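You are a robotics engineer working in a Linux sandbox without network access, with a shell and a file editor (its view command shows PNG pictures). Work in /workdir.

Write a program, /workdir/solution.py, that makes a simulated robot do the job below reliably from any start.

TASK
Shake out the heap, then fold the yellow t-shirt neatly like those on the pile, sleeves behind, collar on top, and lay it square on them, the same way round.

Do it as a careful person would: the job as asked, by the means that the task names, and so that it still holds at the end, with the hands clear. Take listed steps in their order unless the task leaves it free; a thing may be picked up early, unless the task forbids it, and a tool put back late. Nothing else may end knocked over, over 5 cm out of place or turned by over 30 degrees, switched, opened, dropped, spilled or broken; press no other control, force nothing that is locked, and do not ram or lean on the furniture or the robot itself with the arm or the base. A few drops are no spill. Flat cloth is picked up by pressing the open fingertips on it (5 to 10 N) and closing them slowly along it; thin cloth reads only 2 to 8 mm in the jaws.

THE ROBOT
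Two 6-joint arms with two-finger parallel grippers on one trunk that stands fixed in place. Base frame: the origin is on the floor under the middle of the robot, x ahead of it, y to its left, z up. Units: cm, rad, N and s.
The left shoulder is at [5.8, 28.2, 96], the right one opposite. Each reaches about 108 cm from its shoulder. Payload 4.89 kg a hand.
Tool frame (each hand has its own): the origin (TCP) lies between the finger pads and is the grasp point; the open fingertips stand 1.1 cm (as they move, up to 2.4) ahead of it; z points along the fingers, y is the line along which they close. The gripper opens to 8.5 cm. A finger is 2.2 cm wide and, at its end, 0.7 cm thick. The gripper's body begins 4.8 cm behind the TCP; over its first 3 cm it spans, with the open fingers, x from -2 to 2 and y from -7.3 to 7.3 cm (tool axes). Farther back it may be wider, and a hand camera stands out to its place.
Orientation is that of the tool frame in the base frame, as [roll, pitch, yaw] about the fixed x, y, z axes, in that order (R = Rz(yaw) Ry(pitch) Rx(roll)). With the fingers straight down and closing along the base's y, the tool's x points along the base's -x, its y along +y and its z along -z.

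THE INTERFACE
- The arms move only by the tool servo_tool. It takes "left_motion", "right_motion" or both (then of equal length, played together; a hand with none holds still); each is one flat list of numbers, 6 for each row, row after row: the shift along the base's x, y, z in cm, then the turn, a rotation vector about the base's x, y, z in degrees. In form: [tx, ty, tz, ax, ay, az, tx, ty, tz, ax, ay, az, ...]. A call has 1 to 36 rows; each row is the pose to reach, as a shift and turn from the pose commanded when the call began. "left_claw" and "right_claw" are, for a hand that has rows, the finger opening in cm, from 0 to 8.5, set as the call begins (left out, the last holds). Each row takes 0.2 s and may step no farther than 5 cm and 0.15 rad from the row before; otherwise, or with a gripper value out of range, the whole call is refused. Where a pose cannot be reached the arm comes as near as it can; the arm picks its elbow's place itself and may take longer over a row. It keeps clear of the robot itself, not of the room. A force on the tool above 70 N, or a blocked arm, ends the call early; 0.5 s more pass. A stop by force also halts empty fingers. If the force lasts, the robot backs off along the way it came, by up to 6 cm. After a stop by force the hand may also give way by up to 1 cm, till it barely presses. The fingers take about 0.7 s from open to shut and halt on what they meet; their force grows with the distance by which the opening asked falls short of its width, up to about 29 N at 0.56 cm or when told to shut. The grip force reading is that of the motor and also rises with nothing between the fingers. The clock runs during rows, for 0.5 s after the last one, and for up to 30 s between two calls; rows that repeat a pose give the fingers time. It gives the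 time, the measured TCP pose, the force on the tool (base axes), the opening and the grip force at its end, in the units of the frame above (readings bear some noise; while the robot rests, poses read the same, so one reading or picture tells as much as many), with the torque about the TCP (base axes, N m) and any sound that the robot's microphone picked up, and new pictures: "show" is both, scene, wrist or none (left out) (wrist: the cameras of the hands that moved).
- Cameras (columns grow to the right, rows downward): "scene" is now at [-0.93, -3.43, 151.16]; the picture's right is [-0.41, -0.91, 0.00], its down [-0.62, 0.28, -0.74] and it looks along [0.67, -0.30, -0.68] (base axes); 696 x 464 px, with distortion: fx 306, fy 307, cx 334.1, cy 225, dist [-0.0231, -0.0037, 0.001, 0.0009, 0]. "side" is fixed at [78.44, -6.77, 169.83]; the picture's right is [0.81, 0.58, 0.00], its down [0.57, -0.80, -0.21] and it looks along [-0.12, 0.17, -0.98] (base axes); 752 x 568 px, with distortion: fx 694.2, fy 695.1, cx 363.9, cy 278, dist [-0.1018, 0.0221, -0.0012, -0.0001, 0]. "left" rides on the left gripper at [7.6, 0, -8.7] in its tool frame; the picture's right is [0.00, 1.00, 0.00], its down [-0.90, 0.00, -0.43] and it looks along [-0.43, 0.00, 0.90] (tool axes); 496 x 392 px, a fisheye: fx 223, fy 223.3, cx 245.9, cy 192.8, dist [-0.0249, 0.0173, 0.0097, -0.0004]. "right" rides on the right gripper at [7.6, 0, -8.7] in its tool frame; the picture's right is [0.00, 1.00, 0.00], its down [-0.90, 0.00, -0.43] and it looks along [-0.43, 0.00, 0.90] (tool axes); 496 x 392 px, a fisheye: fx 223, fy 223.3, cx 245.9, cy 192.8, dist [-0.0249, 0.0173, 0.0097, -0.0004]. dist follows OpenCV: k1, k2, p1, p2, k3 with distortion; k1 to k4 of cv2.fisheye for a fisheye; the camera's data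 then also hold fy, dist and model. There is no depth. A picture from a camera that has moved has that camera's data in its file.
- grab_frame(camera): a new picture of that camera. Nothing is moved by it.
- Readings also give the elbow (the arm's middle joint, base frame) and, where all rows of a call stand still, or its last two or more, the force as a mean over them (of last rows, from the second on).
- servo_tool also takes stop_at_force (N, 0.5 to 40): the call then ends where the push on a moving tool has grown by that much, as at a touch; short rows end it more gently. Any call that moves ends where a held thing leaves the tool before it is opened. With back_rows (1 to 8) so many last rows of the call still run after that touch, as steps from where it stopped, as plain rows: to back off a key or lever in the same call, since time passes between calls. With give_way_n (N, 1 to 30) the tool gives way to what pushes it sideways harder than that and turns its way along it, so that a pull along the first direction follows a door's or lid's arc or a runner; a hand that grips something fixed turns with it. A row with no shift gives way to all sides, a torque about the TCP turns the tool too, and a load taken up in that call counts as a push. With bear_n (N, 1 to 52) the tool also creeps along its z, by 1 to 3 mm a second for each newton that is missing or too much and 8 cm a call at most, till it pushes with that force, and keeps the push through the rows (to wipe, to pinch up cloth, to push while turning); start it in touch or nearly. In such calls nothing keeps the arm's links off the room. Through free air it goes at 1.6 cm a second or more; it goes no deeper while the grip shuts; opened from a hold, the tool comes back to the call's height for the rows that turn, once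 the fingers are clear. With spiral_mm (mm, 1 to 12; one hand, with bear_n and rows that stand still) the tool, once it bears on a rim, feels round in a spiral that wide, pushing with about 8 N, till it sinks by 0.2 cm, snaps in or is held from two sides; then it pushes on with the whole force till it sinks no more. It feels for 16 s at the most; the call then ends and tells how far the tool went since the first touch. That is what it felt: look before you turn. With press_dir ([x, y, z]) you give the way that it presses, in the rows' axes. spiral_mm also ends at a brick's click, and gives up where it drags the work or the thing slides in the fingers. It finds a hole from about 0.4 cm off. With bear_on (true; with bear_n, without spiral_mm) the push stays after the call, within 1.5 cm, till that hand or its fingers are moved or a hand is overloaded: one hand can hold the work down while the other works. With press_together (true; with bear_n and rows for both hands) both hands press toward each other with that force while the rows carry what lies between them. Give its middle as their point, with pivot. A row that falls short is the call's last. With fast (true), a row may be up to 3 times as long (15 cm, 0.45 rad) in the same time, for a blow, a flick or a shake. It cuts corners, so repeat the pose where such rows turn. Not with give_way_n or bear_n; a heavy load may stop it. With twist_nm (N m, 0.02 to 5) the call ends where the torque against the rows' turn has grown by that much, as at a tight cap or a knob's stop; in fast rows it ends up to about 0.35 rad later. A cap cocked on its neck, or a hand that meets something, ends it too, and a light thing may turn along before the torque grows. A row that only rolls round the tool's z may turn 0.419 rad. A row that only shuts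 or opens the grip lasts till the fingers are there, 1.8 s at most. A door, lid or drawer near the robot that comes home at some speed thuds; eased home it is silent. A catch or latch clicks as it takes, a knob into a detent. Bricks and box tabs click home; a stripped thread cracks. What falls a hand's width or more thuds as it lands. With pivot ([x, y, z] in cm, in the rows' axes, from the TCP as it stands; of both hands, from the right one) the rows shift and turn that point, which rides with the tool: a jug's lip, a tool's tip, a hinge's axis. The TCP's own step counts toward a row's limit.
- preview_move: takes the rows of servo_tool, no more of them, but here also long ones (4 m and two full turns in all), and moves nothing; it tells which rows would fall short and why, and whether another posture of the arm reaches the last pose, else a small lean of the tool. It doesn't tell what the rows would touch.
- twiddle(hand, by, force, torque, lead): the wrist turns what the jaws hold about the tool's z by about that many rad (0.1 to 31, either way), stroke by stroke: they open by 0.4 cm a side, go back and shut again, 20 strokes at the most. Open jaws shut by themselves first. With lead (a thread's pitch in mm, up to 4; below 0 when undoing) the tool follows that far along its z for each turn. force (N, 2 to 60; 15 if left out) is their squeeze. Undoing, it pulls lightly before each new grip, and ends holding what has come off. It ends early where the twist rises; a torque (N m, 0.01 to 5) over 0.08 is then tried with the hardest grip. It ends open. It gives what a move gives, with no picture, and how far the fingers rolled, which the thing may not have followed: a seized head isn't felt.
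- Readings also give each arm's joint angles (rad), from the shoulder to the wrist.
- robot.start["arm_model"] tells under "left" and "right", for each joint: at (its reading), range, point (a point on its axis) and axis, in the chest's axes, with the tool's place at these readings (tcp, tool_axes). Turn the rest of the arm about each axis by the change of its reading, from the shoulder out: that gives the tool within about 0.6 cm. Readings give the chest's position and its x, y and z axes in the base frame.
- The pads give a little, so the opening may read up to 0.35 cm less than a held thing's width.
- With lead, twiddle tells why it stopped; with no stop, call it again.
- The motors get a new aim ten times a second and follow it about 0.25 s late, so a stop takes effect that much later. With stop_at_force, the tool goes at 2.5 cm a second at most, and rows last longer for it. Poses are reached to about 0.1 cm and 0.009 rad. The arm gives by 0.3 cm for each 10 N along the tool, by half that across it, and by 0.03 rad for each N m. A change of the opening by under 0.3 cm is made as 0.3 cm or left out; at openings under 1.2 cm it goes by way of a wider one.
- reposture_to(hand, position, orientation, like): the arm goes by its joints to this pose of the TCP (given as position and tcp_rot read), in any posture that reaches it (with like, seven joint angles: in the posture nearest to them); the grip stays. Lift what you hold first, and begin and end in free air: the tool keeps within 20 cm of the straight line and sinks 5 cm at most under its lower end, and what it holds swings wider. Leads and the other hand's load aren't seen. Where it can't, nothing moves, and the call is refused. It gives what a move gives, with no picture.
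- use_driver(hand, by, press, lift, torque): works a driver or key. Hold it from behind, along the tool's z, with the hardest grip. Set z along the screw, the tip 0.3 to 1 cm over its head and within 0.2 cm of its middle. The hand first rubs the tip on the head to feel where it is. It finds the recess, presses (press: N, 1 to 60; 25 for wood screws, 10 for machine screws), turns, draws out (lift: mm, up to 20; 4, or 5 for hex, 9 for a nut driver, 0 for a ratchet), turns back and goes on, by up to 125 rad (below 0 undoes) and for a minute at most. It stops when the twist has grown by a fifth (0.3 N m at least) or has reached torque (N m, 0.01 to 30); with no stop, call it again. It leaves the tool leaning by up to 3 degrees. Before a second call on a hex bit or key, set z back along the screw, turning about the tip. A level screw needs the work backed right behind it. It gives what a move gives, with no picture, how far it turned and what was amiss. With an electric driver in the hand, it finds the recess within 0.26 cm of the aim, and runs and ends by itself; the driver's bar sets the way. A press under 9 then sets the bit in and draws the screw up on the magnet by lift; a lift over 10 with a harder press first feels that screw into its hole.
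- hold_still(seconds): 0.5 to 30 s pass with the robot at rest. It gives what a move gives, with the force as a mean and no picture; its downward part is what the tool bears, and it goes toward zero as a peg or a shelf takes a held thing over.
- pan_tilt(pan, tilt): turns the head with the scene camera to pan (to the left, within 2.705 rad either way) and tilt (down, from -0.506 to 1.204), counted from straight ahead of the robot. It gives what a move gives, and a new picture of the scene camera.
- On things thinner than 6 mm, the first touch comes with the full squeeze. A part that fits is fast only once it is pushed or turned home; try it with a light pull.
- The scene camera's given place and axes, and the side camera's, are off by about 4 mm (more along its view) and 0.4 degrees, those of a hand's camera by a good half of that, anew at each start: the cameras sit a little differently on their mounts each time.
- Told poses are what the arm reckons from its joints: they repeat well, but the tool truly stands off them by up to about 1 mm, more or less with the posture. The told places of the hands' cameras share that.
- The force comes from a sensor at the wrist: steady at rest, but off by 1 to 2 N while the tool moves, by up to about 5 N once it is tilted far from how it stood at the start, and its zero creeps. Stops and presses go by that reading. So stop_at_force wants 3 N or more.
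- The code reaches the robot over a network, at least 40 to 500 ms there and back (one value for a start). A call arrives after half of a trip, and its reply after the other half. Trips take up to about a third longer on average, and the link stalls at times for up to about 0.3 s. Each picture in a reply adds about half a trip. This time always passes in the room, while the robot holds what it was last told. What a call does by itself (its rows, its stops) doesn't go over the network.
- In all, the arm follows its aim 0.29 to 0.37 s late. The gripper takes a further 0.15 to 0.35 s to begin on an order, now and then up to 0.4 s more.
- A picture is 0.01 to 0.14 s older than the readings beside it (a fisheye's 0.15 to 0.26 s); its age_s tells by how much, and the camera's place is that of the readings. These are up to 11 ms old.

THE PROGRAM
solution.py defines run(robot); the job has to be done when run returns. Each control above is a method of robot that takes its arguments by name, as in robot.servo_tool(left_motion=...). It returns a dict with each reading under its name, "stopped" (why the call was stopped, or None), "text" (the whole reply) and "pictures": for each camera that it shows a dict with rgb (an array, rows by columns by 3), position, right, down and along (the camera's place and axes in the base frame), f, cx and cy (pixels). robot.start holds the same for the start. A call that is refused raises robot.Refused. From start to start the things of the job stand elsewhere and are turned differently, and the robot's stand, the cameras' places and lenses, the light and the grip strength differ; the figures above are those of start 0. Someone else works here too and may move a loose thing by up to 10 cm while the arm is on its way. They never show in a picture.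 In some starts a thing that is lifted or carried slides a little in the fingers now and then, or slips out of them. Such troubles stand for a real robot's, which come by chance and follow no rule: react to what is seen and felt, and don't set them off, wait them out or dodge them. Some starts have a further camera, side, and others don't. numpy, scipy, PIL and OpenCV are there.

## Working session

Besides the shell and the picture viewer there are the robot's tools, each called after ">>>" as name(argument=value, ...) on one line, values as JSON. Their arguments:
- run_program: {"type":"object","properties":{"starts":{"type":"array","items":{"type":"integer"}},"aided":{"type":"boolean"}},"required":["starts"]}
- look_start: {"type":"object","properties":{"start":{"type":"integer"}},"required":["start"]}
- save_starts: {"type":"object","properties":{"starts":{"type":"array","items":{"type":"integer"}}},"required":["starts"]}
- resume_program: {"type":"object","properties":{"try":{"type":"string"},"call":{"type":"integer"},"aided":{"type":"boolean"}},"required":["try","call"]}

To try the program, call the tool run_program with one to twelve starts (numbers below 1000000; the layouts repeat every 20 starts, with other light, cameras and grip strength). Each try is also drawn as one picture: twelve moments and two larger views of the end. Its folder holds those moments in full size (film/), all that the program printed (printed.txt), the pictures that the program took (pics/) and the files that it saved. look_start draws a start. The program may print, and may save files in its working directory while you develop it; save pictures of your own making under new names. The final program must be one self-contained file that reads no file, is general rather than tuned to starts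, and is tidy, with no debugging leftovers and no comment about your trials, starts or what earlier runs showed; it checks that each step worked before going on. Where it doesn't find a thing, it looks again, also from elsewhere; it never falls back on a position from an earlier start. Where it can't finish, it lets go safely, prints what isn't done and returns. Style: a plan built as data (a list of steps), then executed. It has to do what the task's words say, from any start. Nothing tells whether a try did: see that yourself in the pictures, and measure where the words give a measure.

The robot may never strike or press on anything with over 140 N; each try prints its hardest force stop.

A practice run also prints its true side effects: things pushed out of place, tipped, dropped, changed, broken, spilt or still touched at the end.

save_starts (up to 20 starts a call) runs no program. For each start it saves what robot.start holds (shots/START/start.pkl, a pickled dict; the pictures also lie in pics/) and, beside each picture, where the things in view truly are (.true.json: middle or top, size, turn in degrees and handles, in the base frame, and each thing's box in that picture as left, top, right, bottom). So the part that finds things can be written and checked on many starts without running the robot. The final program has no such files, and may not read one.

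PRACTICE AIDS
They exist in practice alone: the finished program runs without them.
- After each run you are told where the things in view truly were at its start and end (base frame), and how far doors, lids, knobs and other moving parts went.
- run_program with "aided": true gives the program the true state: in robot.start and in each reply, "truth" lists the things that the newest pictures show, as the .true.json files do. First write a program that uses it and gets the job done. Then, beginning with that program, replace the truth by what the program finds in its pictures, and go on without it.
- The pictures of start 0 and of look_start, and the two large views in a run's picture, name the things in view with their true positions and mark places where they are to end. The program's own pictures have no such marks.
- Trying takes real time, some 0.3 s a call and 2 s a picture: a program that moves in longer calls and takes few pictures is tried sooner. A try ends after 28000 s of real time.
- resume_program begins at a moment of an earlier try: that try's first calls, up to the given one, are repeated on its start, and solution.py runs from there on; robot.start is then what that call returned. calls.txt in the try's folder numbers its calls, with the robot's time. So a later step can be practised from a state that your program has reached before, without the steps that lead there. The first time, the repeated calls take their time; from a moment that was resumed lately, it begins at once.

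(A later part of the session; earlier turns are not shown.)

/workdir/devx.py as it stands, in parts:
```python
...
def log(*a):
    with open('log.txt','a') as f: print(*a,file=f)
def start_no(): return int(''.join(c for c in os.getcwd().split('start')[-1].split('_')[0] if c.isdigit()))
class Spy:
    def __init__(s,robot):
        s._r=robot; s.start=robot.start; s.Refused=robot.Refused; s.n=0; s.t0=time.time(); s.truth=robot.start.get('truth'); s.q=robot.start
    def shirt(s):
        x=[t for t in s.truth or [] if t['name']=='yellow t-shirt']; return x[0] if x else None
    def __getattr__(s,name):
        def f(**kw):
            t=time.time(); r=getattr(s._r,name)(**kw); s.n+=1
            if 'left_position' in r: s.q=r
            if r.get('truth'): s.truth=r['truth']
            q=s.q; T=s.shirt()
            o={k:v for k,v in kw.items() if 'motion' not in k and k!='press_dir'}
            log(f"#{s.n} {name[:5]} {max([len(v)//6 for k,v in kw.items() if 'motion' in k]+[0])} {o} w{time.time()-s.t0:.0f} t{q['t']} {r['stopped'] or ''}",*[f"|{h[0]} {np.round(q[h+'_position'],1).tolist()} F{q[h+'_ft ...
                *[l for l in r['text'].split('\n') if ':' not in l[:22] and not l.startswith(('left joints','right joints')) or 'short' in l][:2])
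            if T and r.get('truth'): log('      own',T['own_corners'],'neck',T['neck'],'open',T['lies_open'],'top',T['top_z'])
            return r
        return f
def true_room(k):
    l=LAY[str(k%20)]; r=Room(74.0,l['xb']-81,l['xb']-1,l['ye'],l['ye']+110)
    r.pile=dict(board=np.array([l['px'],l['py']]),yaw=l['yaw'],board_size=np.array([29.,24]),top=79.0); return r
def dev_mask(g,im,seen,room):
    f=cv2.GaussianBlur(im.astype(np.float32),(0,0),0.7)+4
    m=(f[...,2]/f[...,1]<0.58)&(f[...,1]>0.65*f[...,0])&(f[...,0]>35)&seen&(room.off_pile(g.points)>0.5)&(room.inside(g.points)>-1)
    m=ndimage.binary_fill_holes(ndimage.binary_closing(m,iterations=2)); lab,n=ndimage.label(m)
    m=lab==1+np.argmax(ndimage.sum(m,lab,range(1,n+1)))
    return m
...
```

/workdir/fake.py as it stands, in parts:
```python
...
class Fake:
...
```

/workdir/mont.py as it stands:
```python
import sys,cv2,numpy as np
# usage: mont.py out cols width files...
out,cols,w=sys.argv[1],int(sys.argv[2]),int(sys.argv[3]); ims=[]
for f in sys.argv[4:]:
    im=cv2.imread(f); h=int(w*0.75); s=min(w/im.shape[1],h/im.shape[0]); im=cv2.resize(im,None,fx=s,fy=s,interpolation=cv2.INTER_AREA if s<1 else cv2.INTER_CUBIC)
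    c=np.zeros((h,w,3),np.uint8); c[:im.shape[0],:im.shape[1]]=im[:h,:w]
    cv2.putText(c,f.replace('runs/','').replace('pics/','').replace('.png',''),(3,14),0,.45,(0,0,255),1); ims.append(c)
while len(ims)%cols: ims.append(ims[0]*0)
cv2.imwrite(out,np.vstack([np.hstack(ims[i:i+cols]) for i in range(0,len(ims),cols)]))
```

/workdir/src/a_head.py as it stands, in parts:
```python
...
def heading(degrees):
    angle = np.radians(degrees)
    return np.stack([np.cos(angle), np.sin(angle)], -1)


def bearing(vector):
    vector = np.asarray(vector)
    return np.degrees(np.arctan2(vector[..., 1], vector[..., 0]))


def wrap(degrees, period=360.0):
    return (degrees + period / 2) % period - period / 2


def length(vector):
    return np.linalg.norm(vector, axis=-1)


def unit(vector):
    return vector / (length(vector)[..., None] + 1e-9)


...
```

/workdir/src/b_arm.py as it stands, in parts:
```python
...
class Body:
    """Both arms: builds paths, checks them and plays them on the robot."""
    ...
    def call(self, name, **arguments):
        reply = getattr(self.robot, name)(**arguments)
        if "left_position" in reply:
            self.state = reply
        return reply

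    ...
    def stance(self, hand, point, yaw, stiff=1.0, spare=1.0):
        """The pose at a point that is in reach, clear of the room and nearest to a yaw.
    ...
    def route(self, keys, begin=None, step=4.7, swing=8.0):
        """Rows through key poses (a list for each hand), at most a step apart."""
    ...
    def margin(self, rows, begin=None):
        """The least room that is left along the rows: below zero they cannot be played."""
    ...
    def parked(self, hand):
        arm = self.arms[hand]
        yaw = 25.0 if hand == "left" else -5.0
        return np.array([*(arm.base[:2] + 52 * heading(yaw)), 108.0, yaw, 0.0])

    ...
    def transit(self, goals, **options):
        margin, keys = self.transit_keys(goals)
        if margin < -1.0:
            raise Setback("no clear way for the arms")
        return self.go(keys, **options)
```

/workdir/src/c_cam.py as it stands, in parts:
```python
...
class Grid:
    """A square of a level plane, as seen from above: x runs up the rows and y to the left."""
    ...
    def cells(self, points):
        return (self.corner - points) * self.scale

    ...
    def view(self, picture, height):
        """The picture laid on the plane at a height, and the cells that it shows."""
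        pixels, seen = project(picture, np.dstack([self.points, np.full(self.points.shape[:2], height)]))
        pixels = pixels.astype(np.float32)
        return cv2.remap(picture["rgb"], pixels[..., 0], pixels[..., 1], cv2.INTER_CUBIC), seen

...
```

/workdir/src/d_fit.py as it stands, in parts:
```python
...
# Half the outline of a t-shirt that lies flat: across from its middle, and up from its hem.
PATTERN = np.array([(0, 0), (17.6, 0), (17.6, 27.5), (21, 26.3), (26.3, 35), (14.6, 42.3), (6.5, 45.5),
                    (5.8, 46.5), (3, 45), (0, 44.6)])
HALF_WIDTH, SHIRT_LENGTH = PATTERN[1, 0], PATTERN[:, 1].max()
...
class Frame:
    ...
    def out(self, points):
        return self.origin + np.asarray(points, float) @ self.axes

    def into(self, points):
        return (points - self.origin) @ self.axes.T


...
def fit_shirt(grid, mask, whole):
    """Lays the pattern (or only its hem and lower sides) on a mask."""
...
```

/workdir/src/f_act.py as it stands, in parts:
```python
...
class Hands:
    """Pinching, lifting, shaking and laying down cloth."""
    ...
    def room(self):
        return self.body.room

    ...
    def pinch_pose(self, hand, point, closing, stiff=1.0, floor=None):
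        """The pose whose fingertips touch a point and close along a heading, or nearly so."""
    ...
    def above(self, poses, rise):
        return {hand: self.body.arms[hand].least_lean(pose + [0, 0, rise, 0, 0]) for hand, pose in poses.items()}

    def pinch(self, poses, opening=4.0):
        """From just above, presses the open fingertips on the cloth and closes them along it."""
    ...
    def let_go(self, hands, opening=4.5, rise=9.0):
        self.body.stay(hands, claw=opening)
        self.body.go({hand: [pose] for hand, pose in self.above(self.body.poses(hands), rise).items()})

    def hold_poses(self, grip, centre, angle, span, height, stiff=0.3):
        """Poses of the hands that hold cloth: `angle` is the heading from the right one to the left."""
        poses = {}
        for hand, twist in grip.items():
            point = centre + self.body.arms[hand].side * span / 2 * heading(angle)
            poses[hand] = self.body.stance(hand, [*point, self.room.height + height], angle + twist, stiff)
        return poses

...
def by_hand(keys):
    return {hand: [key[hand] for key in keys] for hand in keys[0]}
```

View /workdir/tmp/a.png

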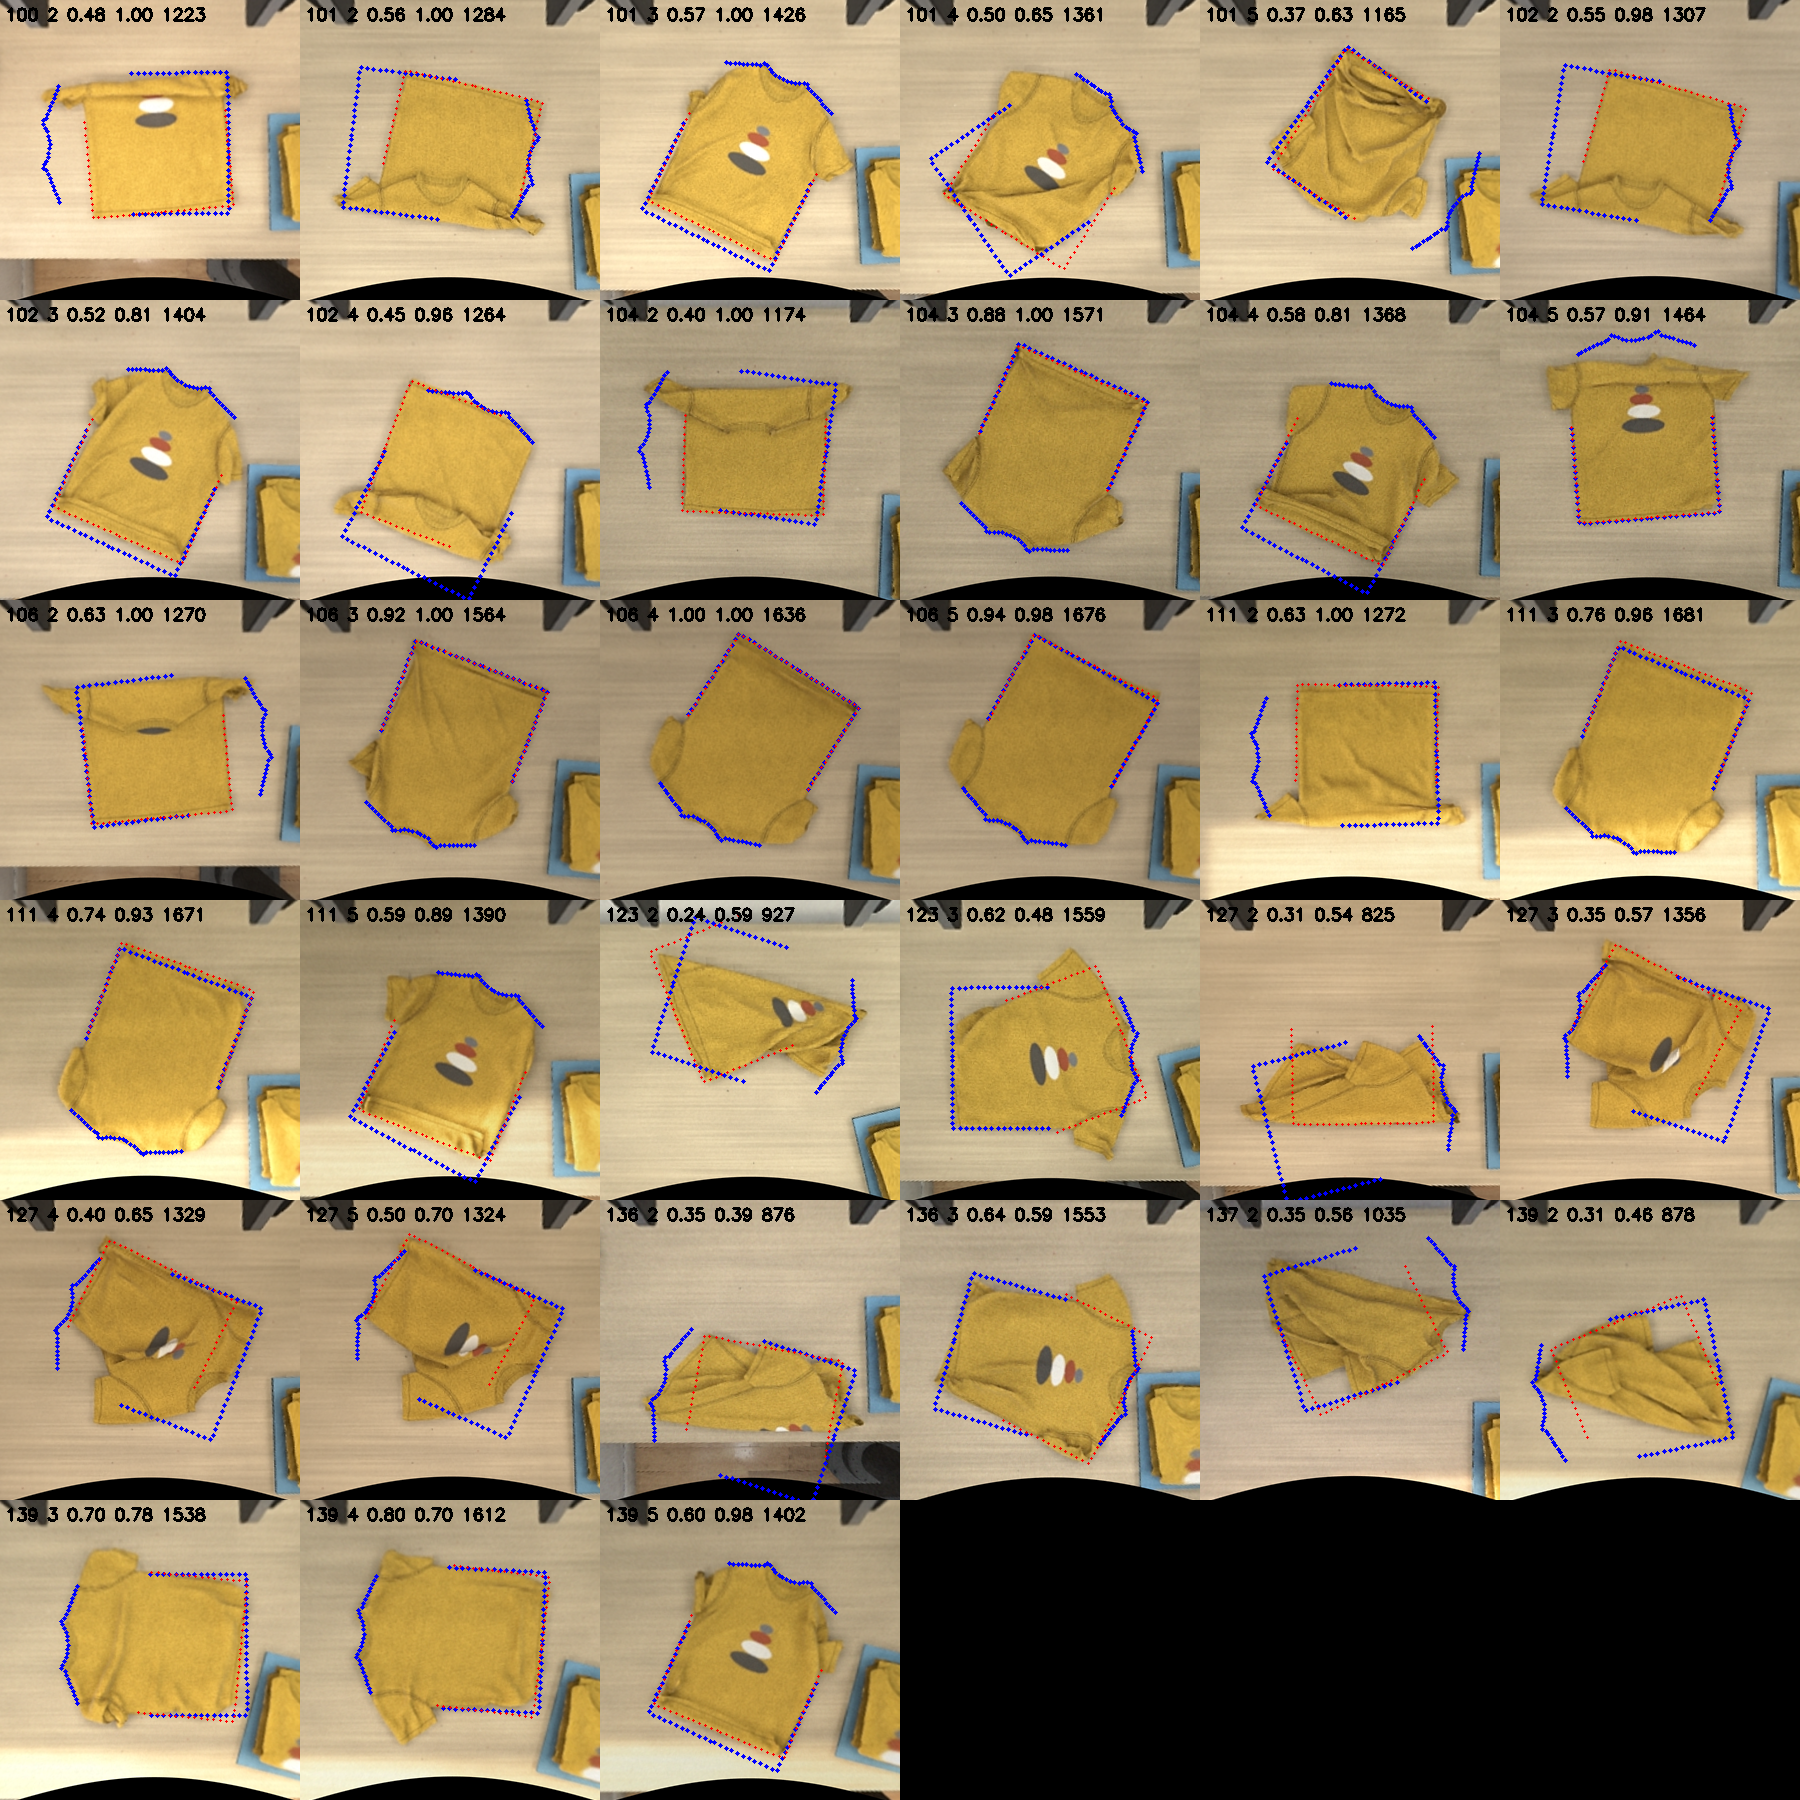

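```bash
cd /workdir; python3 - <<'E'
s=open('src/d_fit.py').read()
s=s.replace("""(17.6, 27.5), (21, 26.3), (26.3, 35), (14.6, 42.3), (6.5, 45.5),
                    (5.8, 46.5), (3, 45), (0, 44.6)""","""(17.6, 28.8), (21, 27.6), (26.3, 36.3), (14.6, 43.6), (6.5, 46.8),
                    (5.8, 47.8), (3, 46.3), (0, 45.9)""")
open('src/d_fit.py','w').write(s)
s=open('devx.py').read()
s=s.replace("s._r=robot; s.start=robot.start;","s._r=robot; s.start=robot.start if 'arm_model' in robot.start else {**robot.start,'arm_model':pickle.load(open(f'/workdir/shots/{start_no()%20}/start.pkl','rb'))['arm_model']};")
s=s.replace("""f"|{h[0]} {np.round(q[h+'_position'],1).tolist()} F""","""f"|{h[0]} {np.round(q[h+'_position'],1).tolist()} {yl(q[h+'_tcp_rot'])} F""")
s=s.replace("class Spy:","""def yl(r):
    _,y,z=Rotation.from_euler('xyz',r).as_matrix().T; yaw=bearing([y[1],-y[0]]); return int(yaw),int(np.degrees(np.arctan2(z[:2]@heading(yaw),-z[2])))
class Spy:""")
s+='''
def look2(b,spy,c,tag,z=112,h=74.5,fr=None):
    p=b.stance('left',[c[0]+2,c[1],z],0,stiff=5)
    r=b.transit({'left':p,'right':b.parked('right')},claw=8.5,rest=1,show='wrist')
    g=Grid(c,36,8); im,seen=g.view(r['pictures']['left'],h)
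    pickle.dump((r['pictures']['left'],spy.truth,c),open(f'top_{tag}.pkl','wb'))
    m=dev_mask(g,im,seen,b.room); im=im[:,:,::-1].copy()
    if fr is not None:
        for u in (-10.75,10.75):
            for v in range(0,49,4):
                q=g.cells(fr.out([u,v]))[::-1]; cv2.circle(im,(int(q[0]),int(q[1])),1,(0,0,255),-1)
    cv2.imwrite(f'top_{tag}.png',im)
    return g,m
def arc(H,poses,ends,end_h=1.0,flat=0.85,lean=0,n=6):
    b=H.body; keys={}
    for h,p in poses.items():
        e=ends[h]; mid=(p[:2]+e)/2; r=length(e-p[:2])/2; ks=[]
        for i in range(1,n+1):
            f=np.pi*i/n; q=mid+(p[:2]-mid)*np.cos(f)
            z=74+2.8+flat*r*np.sin(f)+end_h*i/n
            ks.append(b.stance(h,[*q,z],p[3],1.0))
        keys[h]=ks
    return keys
def flip(H,pts,tgt,closing,opening=3.0,end_h=1.0,relax=0.0,step=2.5,n=6,flat=0.85):
    b=H.body; hands=list(pts)
    poses={h:H.pinch_pose(h,pts[h],closing,1.0) for h in hands}
    ends={h:tgt[h]+(poses[h][:2]-pts[h]) for h in hands}
    if relax:
        w=unit(ends['left']-ends['right']); ends['left']=ends['left']-w*relax; ends['right']=ends['right']+w*relax
    keys=arc(H,poses,ends,end_h,flat,n=n)
    log('flip',{h:p.round(1) for h,p in poses.items()},'margin',b.margin(b.route(keys,{**{h:b.parked(h) for h in HANDS},**poses}),{**{h:b.parked(h) for h in HANDS},**poses}))
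    b.transit({**{h:b.parked(h) for h in HANDS},**H.above(poses,7)},claw=opening); H.pinch(poses,opening)
    b.go({h:k[:n//2] for h,k in keys.items()},step=step,show='both')
    b.go({h:k[n//2:] for h,k in keys.items()},step=step,show='both')
    H.let_go(hands,3.0,7)
'''
open('devx.py','w').write(s)
E
cat > solution.py <<'E'
exec(open('/workdir/devx.py').read())
def run(robot):
    spy=Spy(robot); k=start_no(); b=Body(spy); b.room=true_room(k); H=Hands(b); c=np.array([67.,40])
    try:
        b.call('pan_tilt',pan=0.5,tilt=0.75)
        g,m=look2(b,spy,c,0,118); fr,_,mis=fit_shirt(g,m,True); log('frame',fr.origin,fr.yaw)
        F=10.75; A=1.8
        def local(): return fr.into(g.points[m])
        def sleeve(s):
            P=local(); P=P[abs(P[:,1]-36)<1]; return np.array([s*((s*P[:,0]).max()-2.0),36])
        def hem(s):
            P=local(); q=P[np.argmax(s*P[:,0]-P[:,1])]; return q+[-s*1.3,2.2]
        def mir(p,s): return np.array([s*(2*F+A)-p[0],p[1]])
        sl=1 if fr.out([10,20])[1]>fr.out([-10,20])[1] else -1
        p=sleeve(sl); log('sleeve',p); flip(H,{'left':fr.out(p)},{'left':fr.out(mir(p,sl))},fr.yaw)
        g,m=look2(b,spy,c,1,fr=fr)
        p=hem(sl); log('hem',p); flip(H,{'left':fr.out(p)},{'left':fr.out(mir(np.array([sl*16.3,2.2]),sl))},fr.yaw)
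        g,m=look2(b,spy,c,2,fr=fr)
        p,q=sleeve(-sl),hem(-sl); log('two',p,q)
        flip(H,{'right':fr.out(p),'left':fr.out(q)},{'right':fr.out(mir(p,-sl)),'left':fr.out(mir(q,-sl))},fr.yaw,relax=0.7)
        g,m=look2(b,spy,c,3,fr=fr)
        P=local(); pts={};tg={}
        for h,s in (('left',sl),('right',-sl)):
            Q=P[(P[:,1]>2)&(P[:,1]<5)]; u=s*((s*Q[:,0]).max()-2.4); v=P[abs(P[:,0]-u)<1][:,1].min()+1.8
            pts[h]=fr.out([u,v]); tg[h]=fr.out([u,44.5]); log('half',u,v)
        flip(H,pts,tg,fr.yaw+90,3.5,end_h=1.8,step=3.5,n=8,flat=0.7)
        g,m=look2(b,spy,fr.out([0,35]),4,104,75.0,fr=fr)
        P=local(); poses={}; v0=np.percentile(P[:,1],0.5); L=P[:,1].max()-v0
        for h,s in (('left',sl),('right',-sl)):
            Q=P[(P[:,1]>v0+2)&(P[:,1]<v0+5)]; u=s*((s*Q[:,0]).max()-2.6); v=P[abs(P[:,0]-u)<1][:,1].min()+1.8
            poses[h]=H.pinch_pose(h,fr.out([u,v]),fr.yaw+90,1.0,74.5); log('packet',u,v,L)
        b.transit(H.above(poses,8),claw=3.5); H.pinch(poses,3.5)
        line=poses['left'][:2]-poses['right'][:2]; ang=bearing(line); span=length(line)-1; c0=(poses['left'][:2]+poses['right'][:2])/2
        grip={h:p[3]-ang for h,p in poses.items()}; w=heading(fr.yaw); pl=b.room.pile; pw=heading(pl['yaw']); pc=pl['board']-0.5*pw
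        K=lambda c,a,z: H.hold_poses(grip,c,a,span,z,1.0)
        b.go(by_hand([K(c0+5*w,ang,12),K(c0+14*w,ang,24),K(c0+18*w,ang,34)]),step=3,show='both')
        a=pl['yaw']+90; grip={h:0*v-90 if abs(wrap(v+90))<60 else v for h,v in grip.items()}
        b.go(by_hand([K(pc+15*pw,a,34)]),step=3,rest=3,show='both')
        b.go(by_hand([K(pc+15*pw,a,29),K(pc+5*pw,a,21)]),step=2.5,show='both')
        b.go(by_hand([K(pc-6*pw,a,12),K(pc-10.5*pw,a,9)]),step=2.5,show='both')
        H.let_go(HANDS,3.5)
        b.room.pile['top']=80.5
        look2(b,spy,pc,5,108,80.0)
    except Exception as e:
        log(traceback.format_exc()); print('ERR',e); b.call('grab_frame',camera='scene')
E
cat > tmp/t4.py <<'E'
import os,sys,pickle
k=int(sys.argv[1]); os.makedirs(f'/workdir/tmp/f_start{k}',exist_ok=True); os.chdir(f'/workdir/tmp/f_start{k}'); sys.path.insert(0,'/workdir')
open('log.txt','w')
from fake import Fake
exec(open('/workdir/solution.py').read())
r=Fake(k); r.s['pictures']={'left':pickle.load(open(sys.argv[2],'rb'))[0]}
run(r); print(''.join(l[:230]+'\n'*(len(l)>230) for l in open('log.txt') if not l.startswith('#') and 'own' not in l))
E
python3 tmp/t4.py 111 /workdir/runs/005_start111/top_3.pkl
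```

```text
ERR no clear way for the arms
frame [87.90692256 31.46322409] 157.80979204128835
sleeve [17.83217395 36.        ]
flip {'left': array([61.3, 61.6, 76.9, 67.8,  0. ])} margin 3.4999999999999973
hem [15.5974584   2.24190108]
flip {'left': array([91.7, 46.8, 76.9, 67.8,  0. ])} margin 3.4999999999999973
two [-18.73533787  36.        ] [-14.27573874   2.091178  ]
flip {'right': array([47.5, 27.7, 76.9, 67.8,  0. ]), 'left': array([80.6, 19. , 76.9, 67.8,  0. ])} margin -4.623848931135769
Traceback (most recent call last):
  File "<string>", line 20, in run
  File "<string>", line 114, in flip
  File "core.py", line 320, in transit
Setback: no clear way for the arms
```

```bash
cd /workdir; sed -i "s/flip(H,{'right':fr.out(p),'left':fr.out(q)},{'right':fr.out(mir(p,-sl)),'left':fr.out(mir(q,-sl))}/flip(H,{'left':fr.out(p),'right':fr.out(q)},{'left':fr.out(mir(p,-sl)),'right':fr.out(mir(q,-sl))}/" solution.py; python3 tmp/t4.py 111 /workdir/runs/005_start111/top_3.pkl; grep "^#" tmp/f_start111/log.txt | cut -c1-200 | tail -22
```

```text
frame [87.90692256 31.46322409] 157.80979204128835
sleeve [17.83217395 36.        ]
flip {'left': array([61.3, 61.6, 76.9, 67.8,  0. ])} margin 3.4999999999999973
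hem [15.5974584   2.24190108]
flip {'left': array([91.7, 46.8, 76.9, 67.8,  0. ])} margin 3.4999999999999973
two [-18.73533787  36.        ] [-14.27573874   2.091178  ]
flip {'left': array([47.5, 27.7, 76.9, 67.8,  0. ]), 'right': array([80.4, 18.6, 76.9, 67.8, 17.5])} margin 0.9623763453780896
half 15.091403545104223 1.3439088376440467
half -15.205782431738372 0.9799731871940431
flip {'left': array([ 92.4,  45.9,  76.9, -22.2,   0. ]), 'right': array([ 80.6,  17.9,  76.9, -14.7,  25. ])} margin 0.9504553515595688
packet 14.73381917290338 3.839449501725138 47.58685302564206
packet -14.83746238082543 1.1439225363658987 47.58685302564206

#28 servo 2 {} w0 t48.0  |l [53.5, 40.5, 84.8] (67, 0) F[0.0, 0.0, 0.0] w3.0 |r [81.8, 23.8, 84.8] (67, 30) F[0.0, 0.0, 0.0] w3.0
#29 servo 22 {'left_claw': 8.5, 'right_claw': 8.5, 'show': 'wrist'} w0 t53.2  |l [69.0, 40.0, 112.0] (0, 0) F[0.0, 0.0, 0.0] w8.5 |r [57.8, -46.5, 108.0] (-5, 0) F[0.0, 0.0, 0.0] w8.5
#30 servo 18 {'left_claw': 3.5, 'right_claw': 3.5} w1 t57.6  |l [92.4, 45.9, 83.9] (-22, 0) F[0.0, 0.0, 0.0] w3.5 |r [80.6, 17.9, 83.9] (-14, 24) F[0.0, 0.0, 0.0] w3.5
#31 servo 2 {'left_claw': 3.5, 'right_claw': 3.5} w1 t58.8  |l [92.4, 45.9, 76.9] (-22, 0) F[0.0, 0.0, 0.0] w3.5 |r [80.6, 17.9, 76.9] (-14, 25) F[0.0, 0.0, 0.0] w3.5
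#32 servo 2 {'bear_n': 7.0} w1 t60.0  |l [92.4, 45.9, 76.9] (-22, 0) F[0.0, 0.0, 0.0] w3.5 |r [80.6, 17.9, 76.9] (-14, 25) F[0.0, 0.0, 0.0] w3.5
#33 servo 1 {'bear_n': 7.0, 'left_claw': 0.0, 'right_claw': 0.0} w1 t61.0  |l [92.4, 45.9, 76.9] (-22, 0) F[0.0, 0.0, 0.0] w0.4 |r [80.6, 17.9, 76.9] (-14, 25) F[0.0, 0.0, 0.0] w0.4
#34 servo 10 {'show': 'both'} w1 t63.8  |l [72.4, 54.1, 92.8] (-22, 0) F[0.0, 0.0, 0.0] w0.4 |r [60.5, 26.1, 92.9] (-14, 0) F[0.0, 0.0, 0.0] w0.4
#35 servo 10 {'show': 'both'} w1 t66.6  |l [52.4, 62.2, 78.6] (-22, 0) F[0.0, 0.0, 0.0] w0.4 |r [40.3, 34.4, 78.6] (-14, 0) F[0.0, 0.0, 0.0] w0.4
#36 servo 1 {'left_claw': 3.0, 'right_claw': 3.0} w1 t67.6  |l [52.4, 62.2, 78.6] (-22, 0) F[0.0, 0.0, 0.0] w3.0 |r [40.3, 34.4, 78.6] (-14, 0) F[0.0, 0.0, 0.0] w3.0
#37 servo 2 {} w1 t68.8  |l [52.4, 62.2, 85.6] (-22, 0) F[0.0, 0.0, 0.0] w3.0 |r [40.3, 34.4, 85.6] (-14, 0) F[0.0, 0.0, 0.0] w3.0
#38 servo 22 {'left_claw': 8.5, 'right_claw': 8.5, 'show': 'wrist'} w1 t74.0  |l [57.5, 44.7, 104.0] (0, 0) F[0.0, 0.0, 0.0] w8.5 |r [57.8, -46.5, 108.0] (-5, 0) F[0.0, 0.0, 0.0] w8.5
#39 servo 18 {'left_claw': 3.5, 'right_claw': 3.5} w1 t78.4  |l [89.9, 46.6, 85.4] (-22, 0) F[0.0, 0.0, 0.0] w3.5 |r [80.5, 18.3, 85.4] (-14, 27) F[0.0, 0.0, 0.0] w3.5
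#40 servo 3 {'left_claw': 3.5, 'right_claw': 3.5} w1 t79.8  |l [89.9, 46.6, 77.4] (-22, 0) F[0.0, 0.0, 0.0] w3.5 |r [80.5, 18.3, 77.4] (-14, 27) F[0.0, 0.0, 0.0] w3.5
#41 servo 2 {'bear_n': 7.0} w1 t81.0  |l [89.9, 46.6, 77.4] (-22, 0) F[0.0, 0.0, 0.0] w3.5 |r [80.5, 18.3, 77.4] (-14, 27) F[0.0, 0.0, 0.0] w3.5
#42 servo 1 {'bear_n': 7.0, 'left_claw': 0.0, 'right_claw': 0.0} w1 t82.0  |l [89.9, 46.6, 77.4] (-22, 0) F[0.0, 0.0, 0.0] w0.4 |r [80.5, 18.3, 77.4] (-14, 27) F[0.0, 0.0, 0.0] w0.4
#43 servo 13 {'show': 'both'} w1 t85.4  |l [73.1, 52.9, 108.0] (-22, 0) F[0.0, 0.0, 0.0] w0.4 |r [64.0, 25.6, 108.0] (-14, 30) F[0.0, 0.0, 0.0] w0.4
#44 servo 16 {'show': 'both'} w1 t89.4  |l [61.0, 16.5, 108.0] (0, 0) F[0.0, 0.0, 0.0] w0.4 |r [61.5, -12.2, 108.0] (0, 0) F[0.0, 0.0, 0.0] w0.4
#45 servo 8 {'show': 'both'} w1 t91.8  |l [51.0, 16.3, 95.0] (0, 0) F[0.0, 0.0, 0.0] w0.4 |r [51.6, -12.4, 95.0] (0, 0) F[0.0, 0.0, 0.0] w0.4
#46 servo 9 {'show': 'both'} w1 t94.4  |l [35.6, 16.1, 83.0] (0, 0) F[0.0, 0.0, 0.0] w0.4 |r [36.1, -12.7, 83.0] (0, 0) F[0.0, 0.0, 0.0] w0.4
#47 servo 1 {'left_claw': 3.5, 'right_claw': 3.5} w1 t95.4  |l [35.6, 16.1, 83.0] (0, 0) F[0.0, 0.0, 0.0] w3.5 |r [36.1, -12.7, 83.0] (0, 0) F[0.0, 0.0, 0.0] w3.5
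#48 servo 2 {} w1 t96.6  |l [35.6, 16.1, 92.0] (0, 0) F[0.0, 0.0, 0.0] w3.5 |r [36.1, -12.7, 92.0] (0, 0) F[0.0, 0.0, 0.0] w3.5
#49 servo 13 {'left_claw': 8.5, 'right_claw': 8.5, 'show': 'wrist'} w1 t100.0  |l [48.3, 1.9, 108.0] (0, 0) F[0.0, 0.0, 0.0] w8.5 |r [57.8, -46.5, 108.0] (-5, 0) F[0.0, 0.0, 0.0] w8.5
```

>>> resume_program(try="runs/005_start111", call=39, aided=true)

```text
start 111: the program ran to its end; ended at 203 s after 39 calls; force stops 0; side effects: none; picture: runs/006_start111/film.png
truly, at the start (base frame, cm): yellow t-shirt middle [81.6, -7.7, 77.5], its own corners (two of the hem, then the upper outer ends) [[80.4, 0.2, 74.2], [83.9, -6.9, 74.2], [72.3, -11.5, 74.1], [87.4, -0.2, 74.3]], the middle of its top edge [78.6, -17.9, 74.2], 18% lying open; folded yellow t-shirt middle [46.3, 1.7, 77.9], turned -88.0 degrees; folded yellow t-shirt middle [47.2, 2.2, 75.8], turned -90.0 degrees; shirt board middle [46.8, 1.9, 74.4], turned -89.0 degrees
truly, at the end (base frame, cm): yellow t-shirt middle [52.4, 45.0, 75.7], its own corners (two of the hem, then the upper outer ends) [[46.9, 56.5, 77.5], [40.1, 40.7, 77.6], [54.1, 40.1, 75.4], [56.7, 48.0, 74.8]], the middle of its top edge [44.6, 50.0, 74.1], 23% lying open; folded yellow t-shirt middle [46.3, 1.7, 77.9], turned -88.0 degrees; folded yellow t-shirt middle [47.2, 2.2, 75.8], turned -90.0 degrees; shirt board middle [46.8, 1.9, 74.4], turned -89.0 degrees
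ERR a move fell short
```

```bash
cd /workdir; d=runs/006_start111; grep -v "own\|File\|^    " $d/log.txt | cut -c1-290; python3 mont.py tmp/a.png 3 576 $d/top_?.png; ls $d/pics | grep png | tr '\n' ' '
```

```text
#1 pan_t 0 {'pan': 0.5, 'tilt': 0.75} w2 t117.5 
#2 servo 4 {'left_claw': 8.5, 'right_claw': 8.5, 'show': 'wrist'} w6 t119.0  |l [69.0, 40.0, 118.0] (0, 0) F[-0.1, -0.3, 0.5] w8.49 |r [57.8, -46.5, 108.0] (-4, 0) F[0.5, 0.3, 0.2] w8.52
frame [87.989127   31.52236506] 158.06806314046707
sleeve [18.00144432 36.        ]
flip {'left': array([61.3, 61.7, 76.9, 68.1,  0. ])} margin 3.4999999999999973
#3 servo 12 {'left_claw': 3.0, 'right_claw': 3.0} w10 t122.6  |l [61.3, 61.7, 83.9] (68, 0) F[0.1, -0.4, 0.7] w2.97 |r [57.8, -46.5, 108.0] (-5, 0) F[0.0, 0.1, 0.0] w2.97
#4 servo 2 {'left_claw': 3.0} w14 t123.7  |l [61.4, 61.8, 77.0] (68, 0) F[-0.5, 0.2, 3.0] w2.97
#5 servo 2 {'bear_n': 7.7} w23 t124.8  |l [61.4, 61.7, 77.0] (68, 0) F[-0.7, 0.7, 5.9] w2.97
#6 servo 1 {'bear_n': 7.7, 'left_claw': 0.0} w45 t126.9  |l [61.4, 61.7, 77.0] (68, 0) F[-0.7, -0.8, 8.1] w0.45
#7 servo 6 {'show': 'both'} w63 t128.9  |l [58.9, 55.7, 82.4] (68, 0) F[-0.1, 0.0, -0.1] w0.45
#8 servo 6 {'show': 'both'} w90 t131.8  |l [56.6, 50.0, 77.7] (67, 0) F[0.0, 0.3, 2.6] w0.45
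#9 servo 1 {'left_claw': 3.0} w106 t133.4  |l [56.6, 50.0, 77.7] (67, 0) F[0.3, -0.1, 1.1] w3.03
#10 servo 2 {} w116 t134.7  |l [56.5, 49.9, 84.7] (67, 0) F[0.0, -0.2, -0.1] w3.03
#11 servo 14 {'left_claw': 8.5, 'right_claw': 8.5, 'show': 'wrist'} w123 t139.1  |l [69.0, 40.0, 112.0] (0, 0) F[-0.4, 0.3, 0.1] w8.52 |r [57.8, -46.6, 107.9] (-5, 0) F[-0.2, 0.7, 0.0] w8.52
hem [16.87310845  5.86727974]
flip {'left': array([88.8, 49.4, 76.9, 68.1,  0. ])} margin 3.4999999999999973
#12 servo 12 {'left_claw': 3.0, 'right_claw': 3.0} w128 t142.4  |l [88.9, 49.4, 84.0] (67, 0) F[-0.2, -0.4, 0.1] w2.97 |r [57.8, -46.6, 108.0] (-5, 0) F[0.2, 0.7, 0.3] w2.97
#13 servo 3 {'left_claw': 3.0} w133 t143.8  |l [88.9, 49.4, 76.8] (68, 0) F[0.0, -0.1, 1.0] w2.97
#14 servo 2 {'bear_n': 7.1} w142 t144.9  |l [88.9, 49.4, 76.7] (68, 0) F[-1.5, -0.2, 6.3] w2.97
#15 servo 1 {'bear_n': 7.1, 'left_claw': 0.0} w192 t150.6  |l [88.9, 49.4, 76.8] (68, 0) F[-0.6, -1.0, 7.4] w0.36
#16 servo 5 {'show': 'both'} w207 t152.3  |l [88.6, 44.1, 81.4] (68, 0) F[-0.2, 0.1, -0.3] w0.33
#17 servo 4 {'show': 'both'} w222 t153.9  |l [88.6, 38.8, 77.9] (67, 0) F[-0.1, -0.2, 0.6] w0.33
#18 servo 1 {'left_claw': 3.0} w233 t155.6  |l [88.6, 38.8, 77.9] (67, 0) F[0.3, -0.1, 0.5] w3.03
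#19 servo 2 {} w238 t156.7  |l [88.6, 38.8, 84.8] (67, 0) F[-0.3, -0.1, -0.2] w3.03
#20 servo 14 {'left_claw': 8.5, 'right_claw': 8.5, 'show': 'wrist'} w242 t160.2  |l [69.0, 40.0, 112.0] (0, 0) F[-0.3, -0.2, 0.2] w8.49 |r [57.8, -46.6, 108.0] (-5, 0) F[-0.1, 0.2, 0.1] w8.52
two [-18.73198048  36.        ] [-14.10561777   1.91438258]
flip {'left': array([47.6, 27.6, 76.9, 68.1,  0. ]), 'right': array([80.8, 18.7, 76.9, 68.1, 17.5])} margin 1.0733809726453813
#21 servo 18 {'left_claw': 3.0, 'right_claw': 3.0} w248 t164.8  |l [47.6, 27.6, 83.9] (67, 0) F[0.2, -0.2, 0.5] w3.0 |r [80.8, 18.8, 83.9] (68, 17) F[0.2, 1.7, -0.8] w3.0
#22 servo 2 {'left_claw': 3.0, 'right_claw': 3.0} w252 t165.9  |l [47.6, 27.6, 76.9] (68, 0) F[-0.1, -0.3, 2.6] w3.0 |r [80.8, 18.7, 76.9] (67, 17) F[0.0, 1.9, 0.1] w3.0
#23 servo 2 {'bear_n': 6.85} w260 t167.0  |l [47.6, 27.6, 76.8] (68, 0) F[-0.2, -0.7, 4.6] w3.0 |r [80.8, 18.7, 76.8] (67, 17) F[-0.8, 0.8, 7.1] w3.0
#24 servo 1 {'bear_n': 6.85, 'left_claw': 0.0, 'right_claw': 0.0} w285 t169.3  |l [47.7, 27.5, 76.9] (68, 0) F[2.2, -1.2, 7.1] w0.36 |r [80.8, 18.7, 76.8] (67, 17) F[-1.3, 0.7, 5.9] w0.36
#25 servo 6 {'show': 'both'} w315 t171.4  |l [50.4, 34.0, 83.0] (67, 0) F[1.0, -1.2, 0.1] w0.36 |r [81.3, 21.2, 79.0] (68, 22) F[-0.3, 2.0, -0.4] w0.36
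#26 servo 6 {'show': 'both'} w354 t173.6  |l [53.5, 40.4, 77.8] (68, 0) F[0.4, -1.0, 1.2] w0.36 |r [82.0, 23.6, 77.7] (67, 30) F[0.0, 2.4, -1.1] w0.36
#27 servo 1 {'left_claw': 3.0, 'right_claw': 3.0} w374 t175.0  |l [53.5, 40.4, 77.8] (68, 0) F[-0.2, -0.6, 1.1] w2.97 |r [82.0, 23.6, 77.8] (67, 30) F[0.3, 1.9, -0.7] w2.97
#28 servo 2 {} w384 t176.1  |l [53.5, 40.3, 84.8] (68, 0) F[0.0, -0.4, 0.0] w2.97 |r [82.1, 23.6, 84.7] (67, 29) F[0.6, 1.6, -1.4] w2.97
#29 servo 22 {'left_claw': 8.5, 'right_claw': 8.5, 'show': 'wrist'} w396 t181.3  |l [69.0, 40.0, 112.0] (0, 0) F[-0.1, -0.2, 0.4] w8.49 |r [57.8, -46.6, 108.0] (-5, 0) F[-0.4, 0.3, -0.3] w8.52
half 5.816014973586018 0.028881336861476425
half -9.442836851560235 2.9226935347279426
flip {'left': array([ 90.1,  36.9,  76.9, -21.9,   0. ]), 'right': array([80.7, 23.8, 76.9,  0.6, 40. ])} margin -3.0796813834740675
#30 servo 20 {'left_claw': 3.5, 'right_claw': 3.5} w402 t186.2  |l [90.2, 36.9, 83.9] (-21, 0) F[-0.3, -0.2, 0.7] w3.48 |r [80.7, 23.8, 83.9] (0, 40) F[1.2, 0.3, -0.8] w3.51
#31 servo 2 {'left_claw': 3.5, 'right_claw': 3.5} w409 t187.3  |l [90.1, 36.9, 77.0] (-22, 0) F[0.3, 0.4, 1.3] w3.48 |r [80.7, 23.9, 77.0] (0, 40) F[1.5, -0.7, 0.8] w3.51
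#32 servo 2 {'bear_n': 6.95} w422 t188.5  |l [90.2, 36.9, 76.9] (-22, 0) F[-0.2, -0.3, 4.5] w3.48 |r [80.8, 23.9, 76.8] (0, 40) F[1.5, -0.9, 6.2] w3.51
#33 servo 1 {'bear_n': 6.95, 'left_claw': 0.0, 'right_claw': 0.0} w468 t191.8  |l [90.2, 37.0, 77.0] (-22, 0) F[-0.5, -0.1, 7.5] w0.45 |r [80.7, 23.9, 76.8] (0, 40) F[2.2, 1.7, 7.1] w0.36
#34 servo 11 {'show': 'both'} w511 t195.6  |l [69.5, 45.2, 92.9] (-22, 0) F[-0.3, -0.6, 0.2] w0.45 |r [61.4, 31.6, 91.8] (0, 15) F[0.9, 0.3, -0.7] w0.36
#35 servo 10 {'show': 'both'} w543 t198.5  |l [48.9, 53.5, 78.6] (-22, 0) F[0.1, -0.1, 1.8] w0.45 |r [42.1, 39.3, 78.6] (0, 0) F[0.5, 0.6, 0.0] w0.36
#36 servo 1 {'left_claw': 3.0, 'right_claw': 3.0} w560 t200.1  |l [48.9, 53.5, 78.6] (-21, 0) F[-0.3, -0.3, 0.7] w3.03 |r [42.2, 39.3, 78.6] (0, 0) F[0.0, 0.7, 0.2] w3.03
#37 servo 2 {} w570 t201.2  |l [48.9, 53.4, 85.5] (-21, 0) F[-0.1, -0.1, -0.6] w3.03 |r [42.2, 39.4, 85.6] (0, 0) F[0.0, 0.1, -1.0] w3.03
#38 servo 24 {'left_claw': 8.5, 'right_claw': 8.5, 'show': 'wrist'} w582 t203.0  |l [49.0, 53.5, 87.6] (-21, 0) F[0.2, -0.2, -0.2] w8.52 |r [42.1, 39.4, 88.1] (0, 2) F[-0.3, 0.8, -0.7] w8.52 left hand out of reach, approached as far as the arm can: row 1 (row 1: the arm would meet the othe
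Traceback (most recent call last):
<run_path>.Setback: a move fell short

#39 grab_ 0 {'camera': 'scene'} w584 t203.0  taken
057_left.png 057_right.png 059_scene.png 060_left.png 060_right.png 066_left.png 066_scene.png 067_left.png 067_scene.png 070_left.png 070_right.png 077_left.png 077_scene.png 078_left.png 078_scene.png 081_left.png 081_right.png 087_left.png 087_right.png 087_scene.png 088_left.png 088_right.png 088_scene.png 091_left.png 091_right.png 097_left.png 097_right.png 097_scene.png 098_left.png 098_right.png 098_scene.png 101_left.png 101_right.png 102_scene.png 
```

View /workdir/tmp/a.png

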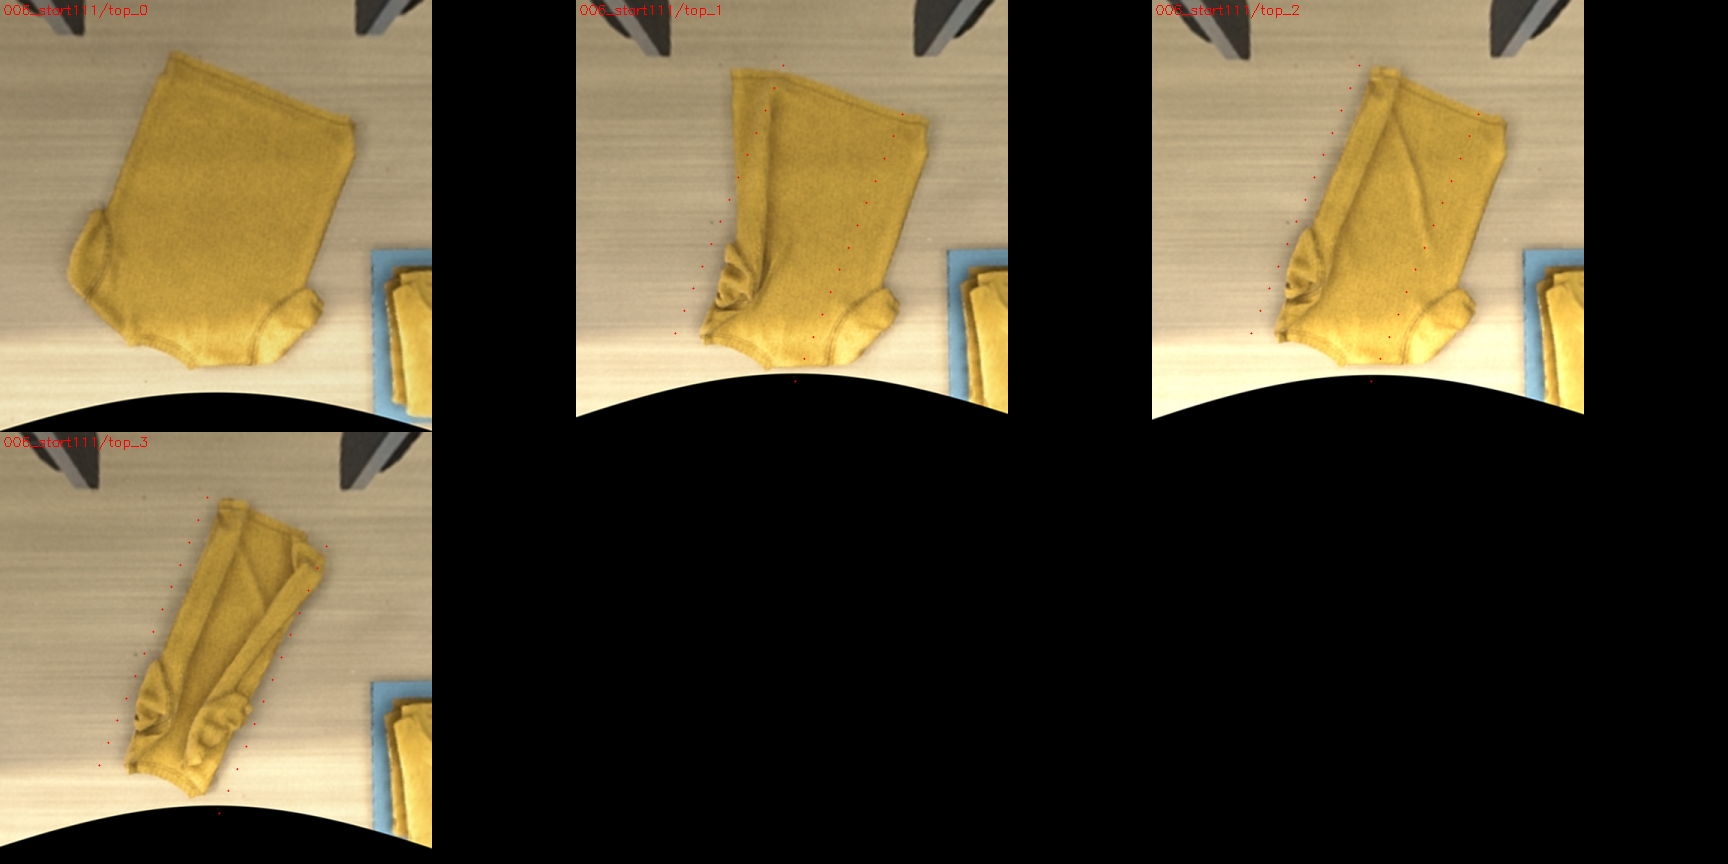

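```bash
cd /workdir; d=runs/006_start111/pics; python3 - <<'E'
import cv2,numpy as np
d='runs/006_start111/pics/'
fs=['066_left','067_left','077_left','078_left','087_left','088_left','087_right','088_right','097_left','098_left','097_right','101_left']
ims=[]
for f in fs:
    im=cv2.resize(cv2.imread(d+f+'.png')[130:392,90:406],None,fx=1.45,fy=1.45,interpolation=cv2.INTER_CUBIC); cv2.putText(im,f,(5,20),0,0.6,(0,0,255),2); ims.append(im)
cv2.imwrite('tmp/a.png',np.vstack([np.hstack(ims[i:i+4]) for i in (0,4,8)]))
ims=[]
for f in ['066','067','077','087','088','097','098','102']:
    im=cv2.resize(cv2.imread(d+f+'_scene.png')[90:330,220:520],None,fx=1.55,fy=1.55,interpolation=cv2.INTER_CUBIC); cv2.putText(im,f,(5,20),0,0.6,(0,0,255),2); ims.append(im)
cv2.imwrite('tmp/b.png',np.vstack([np.hstack(ims[i:i+4]) for i in (0,4)]))
E
```

```text
(no output)
```

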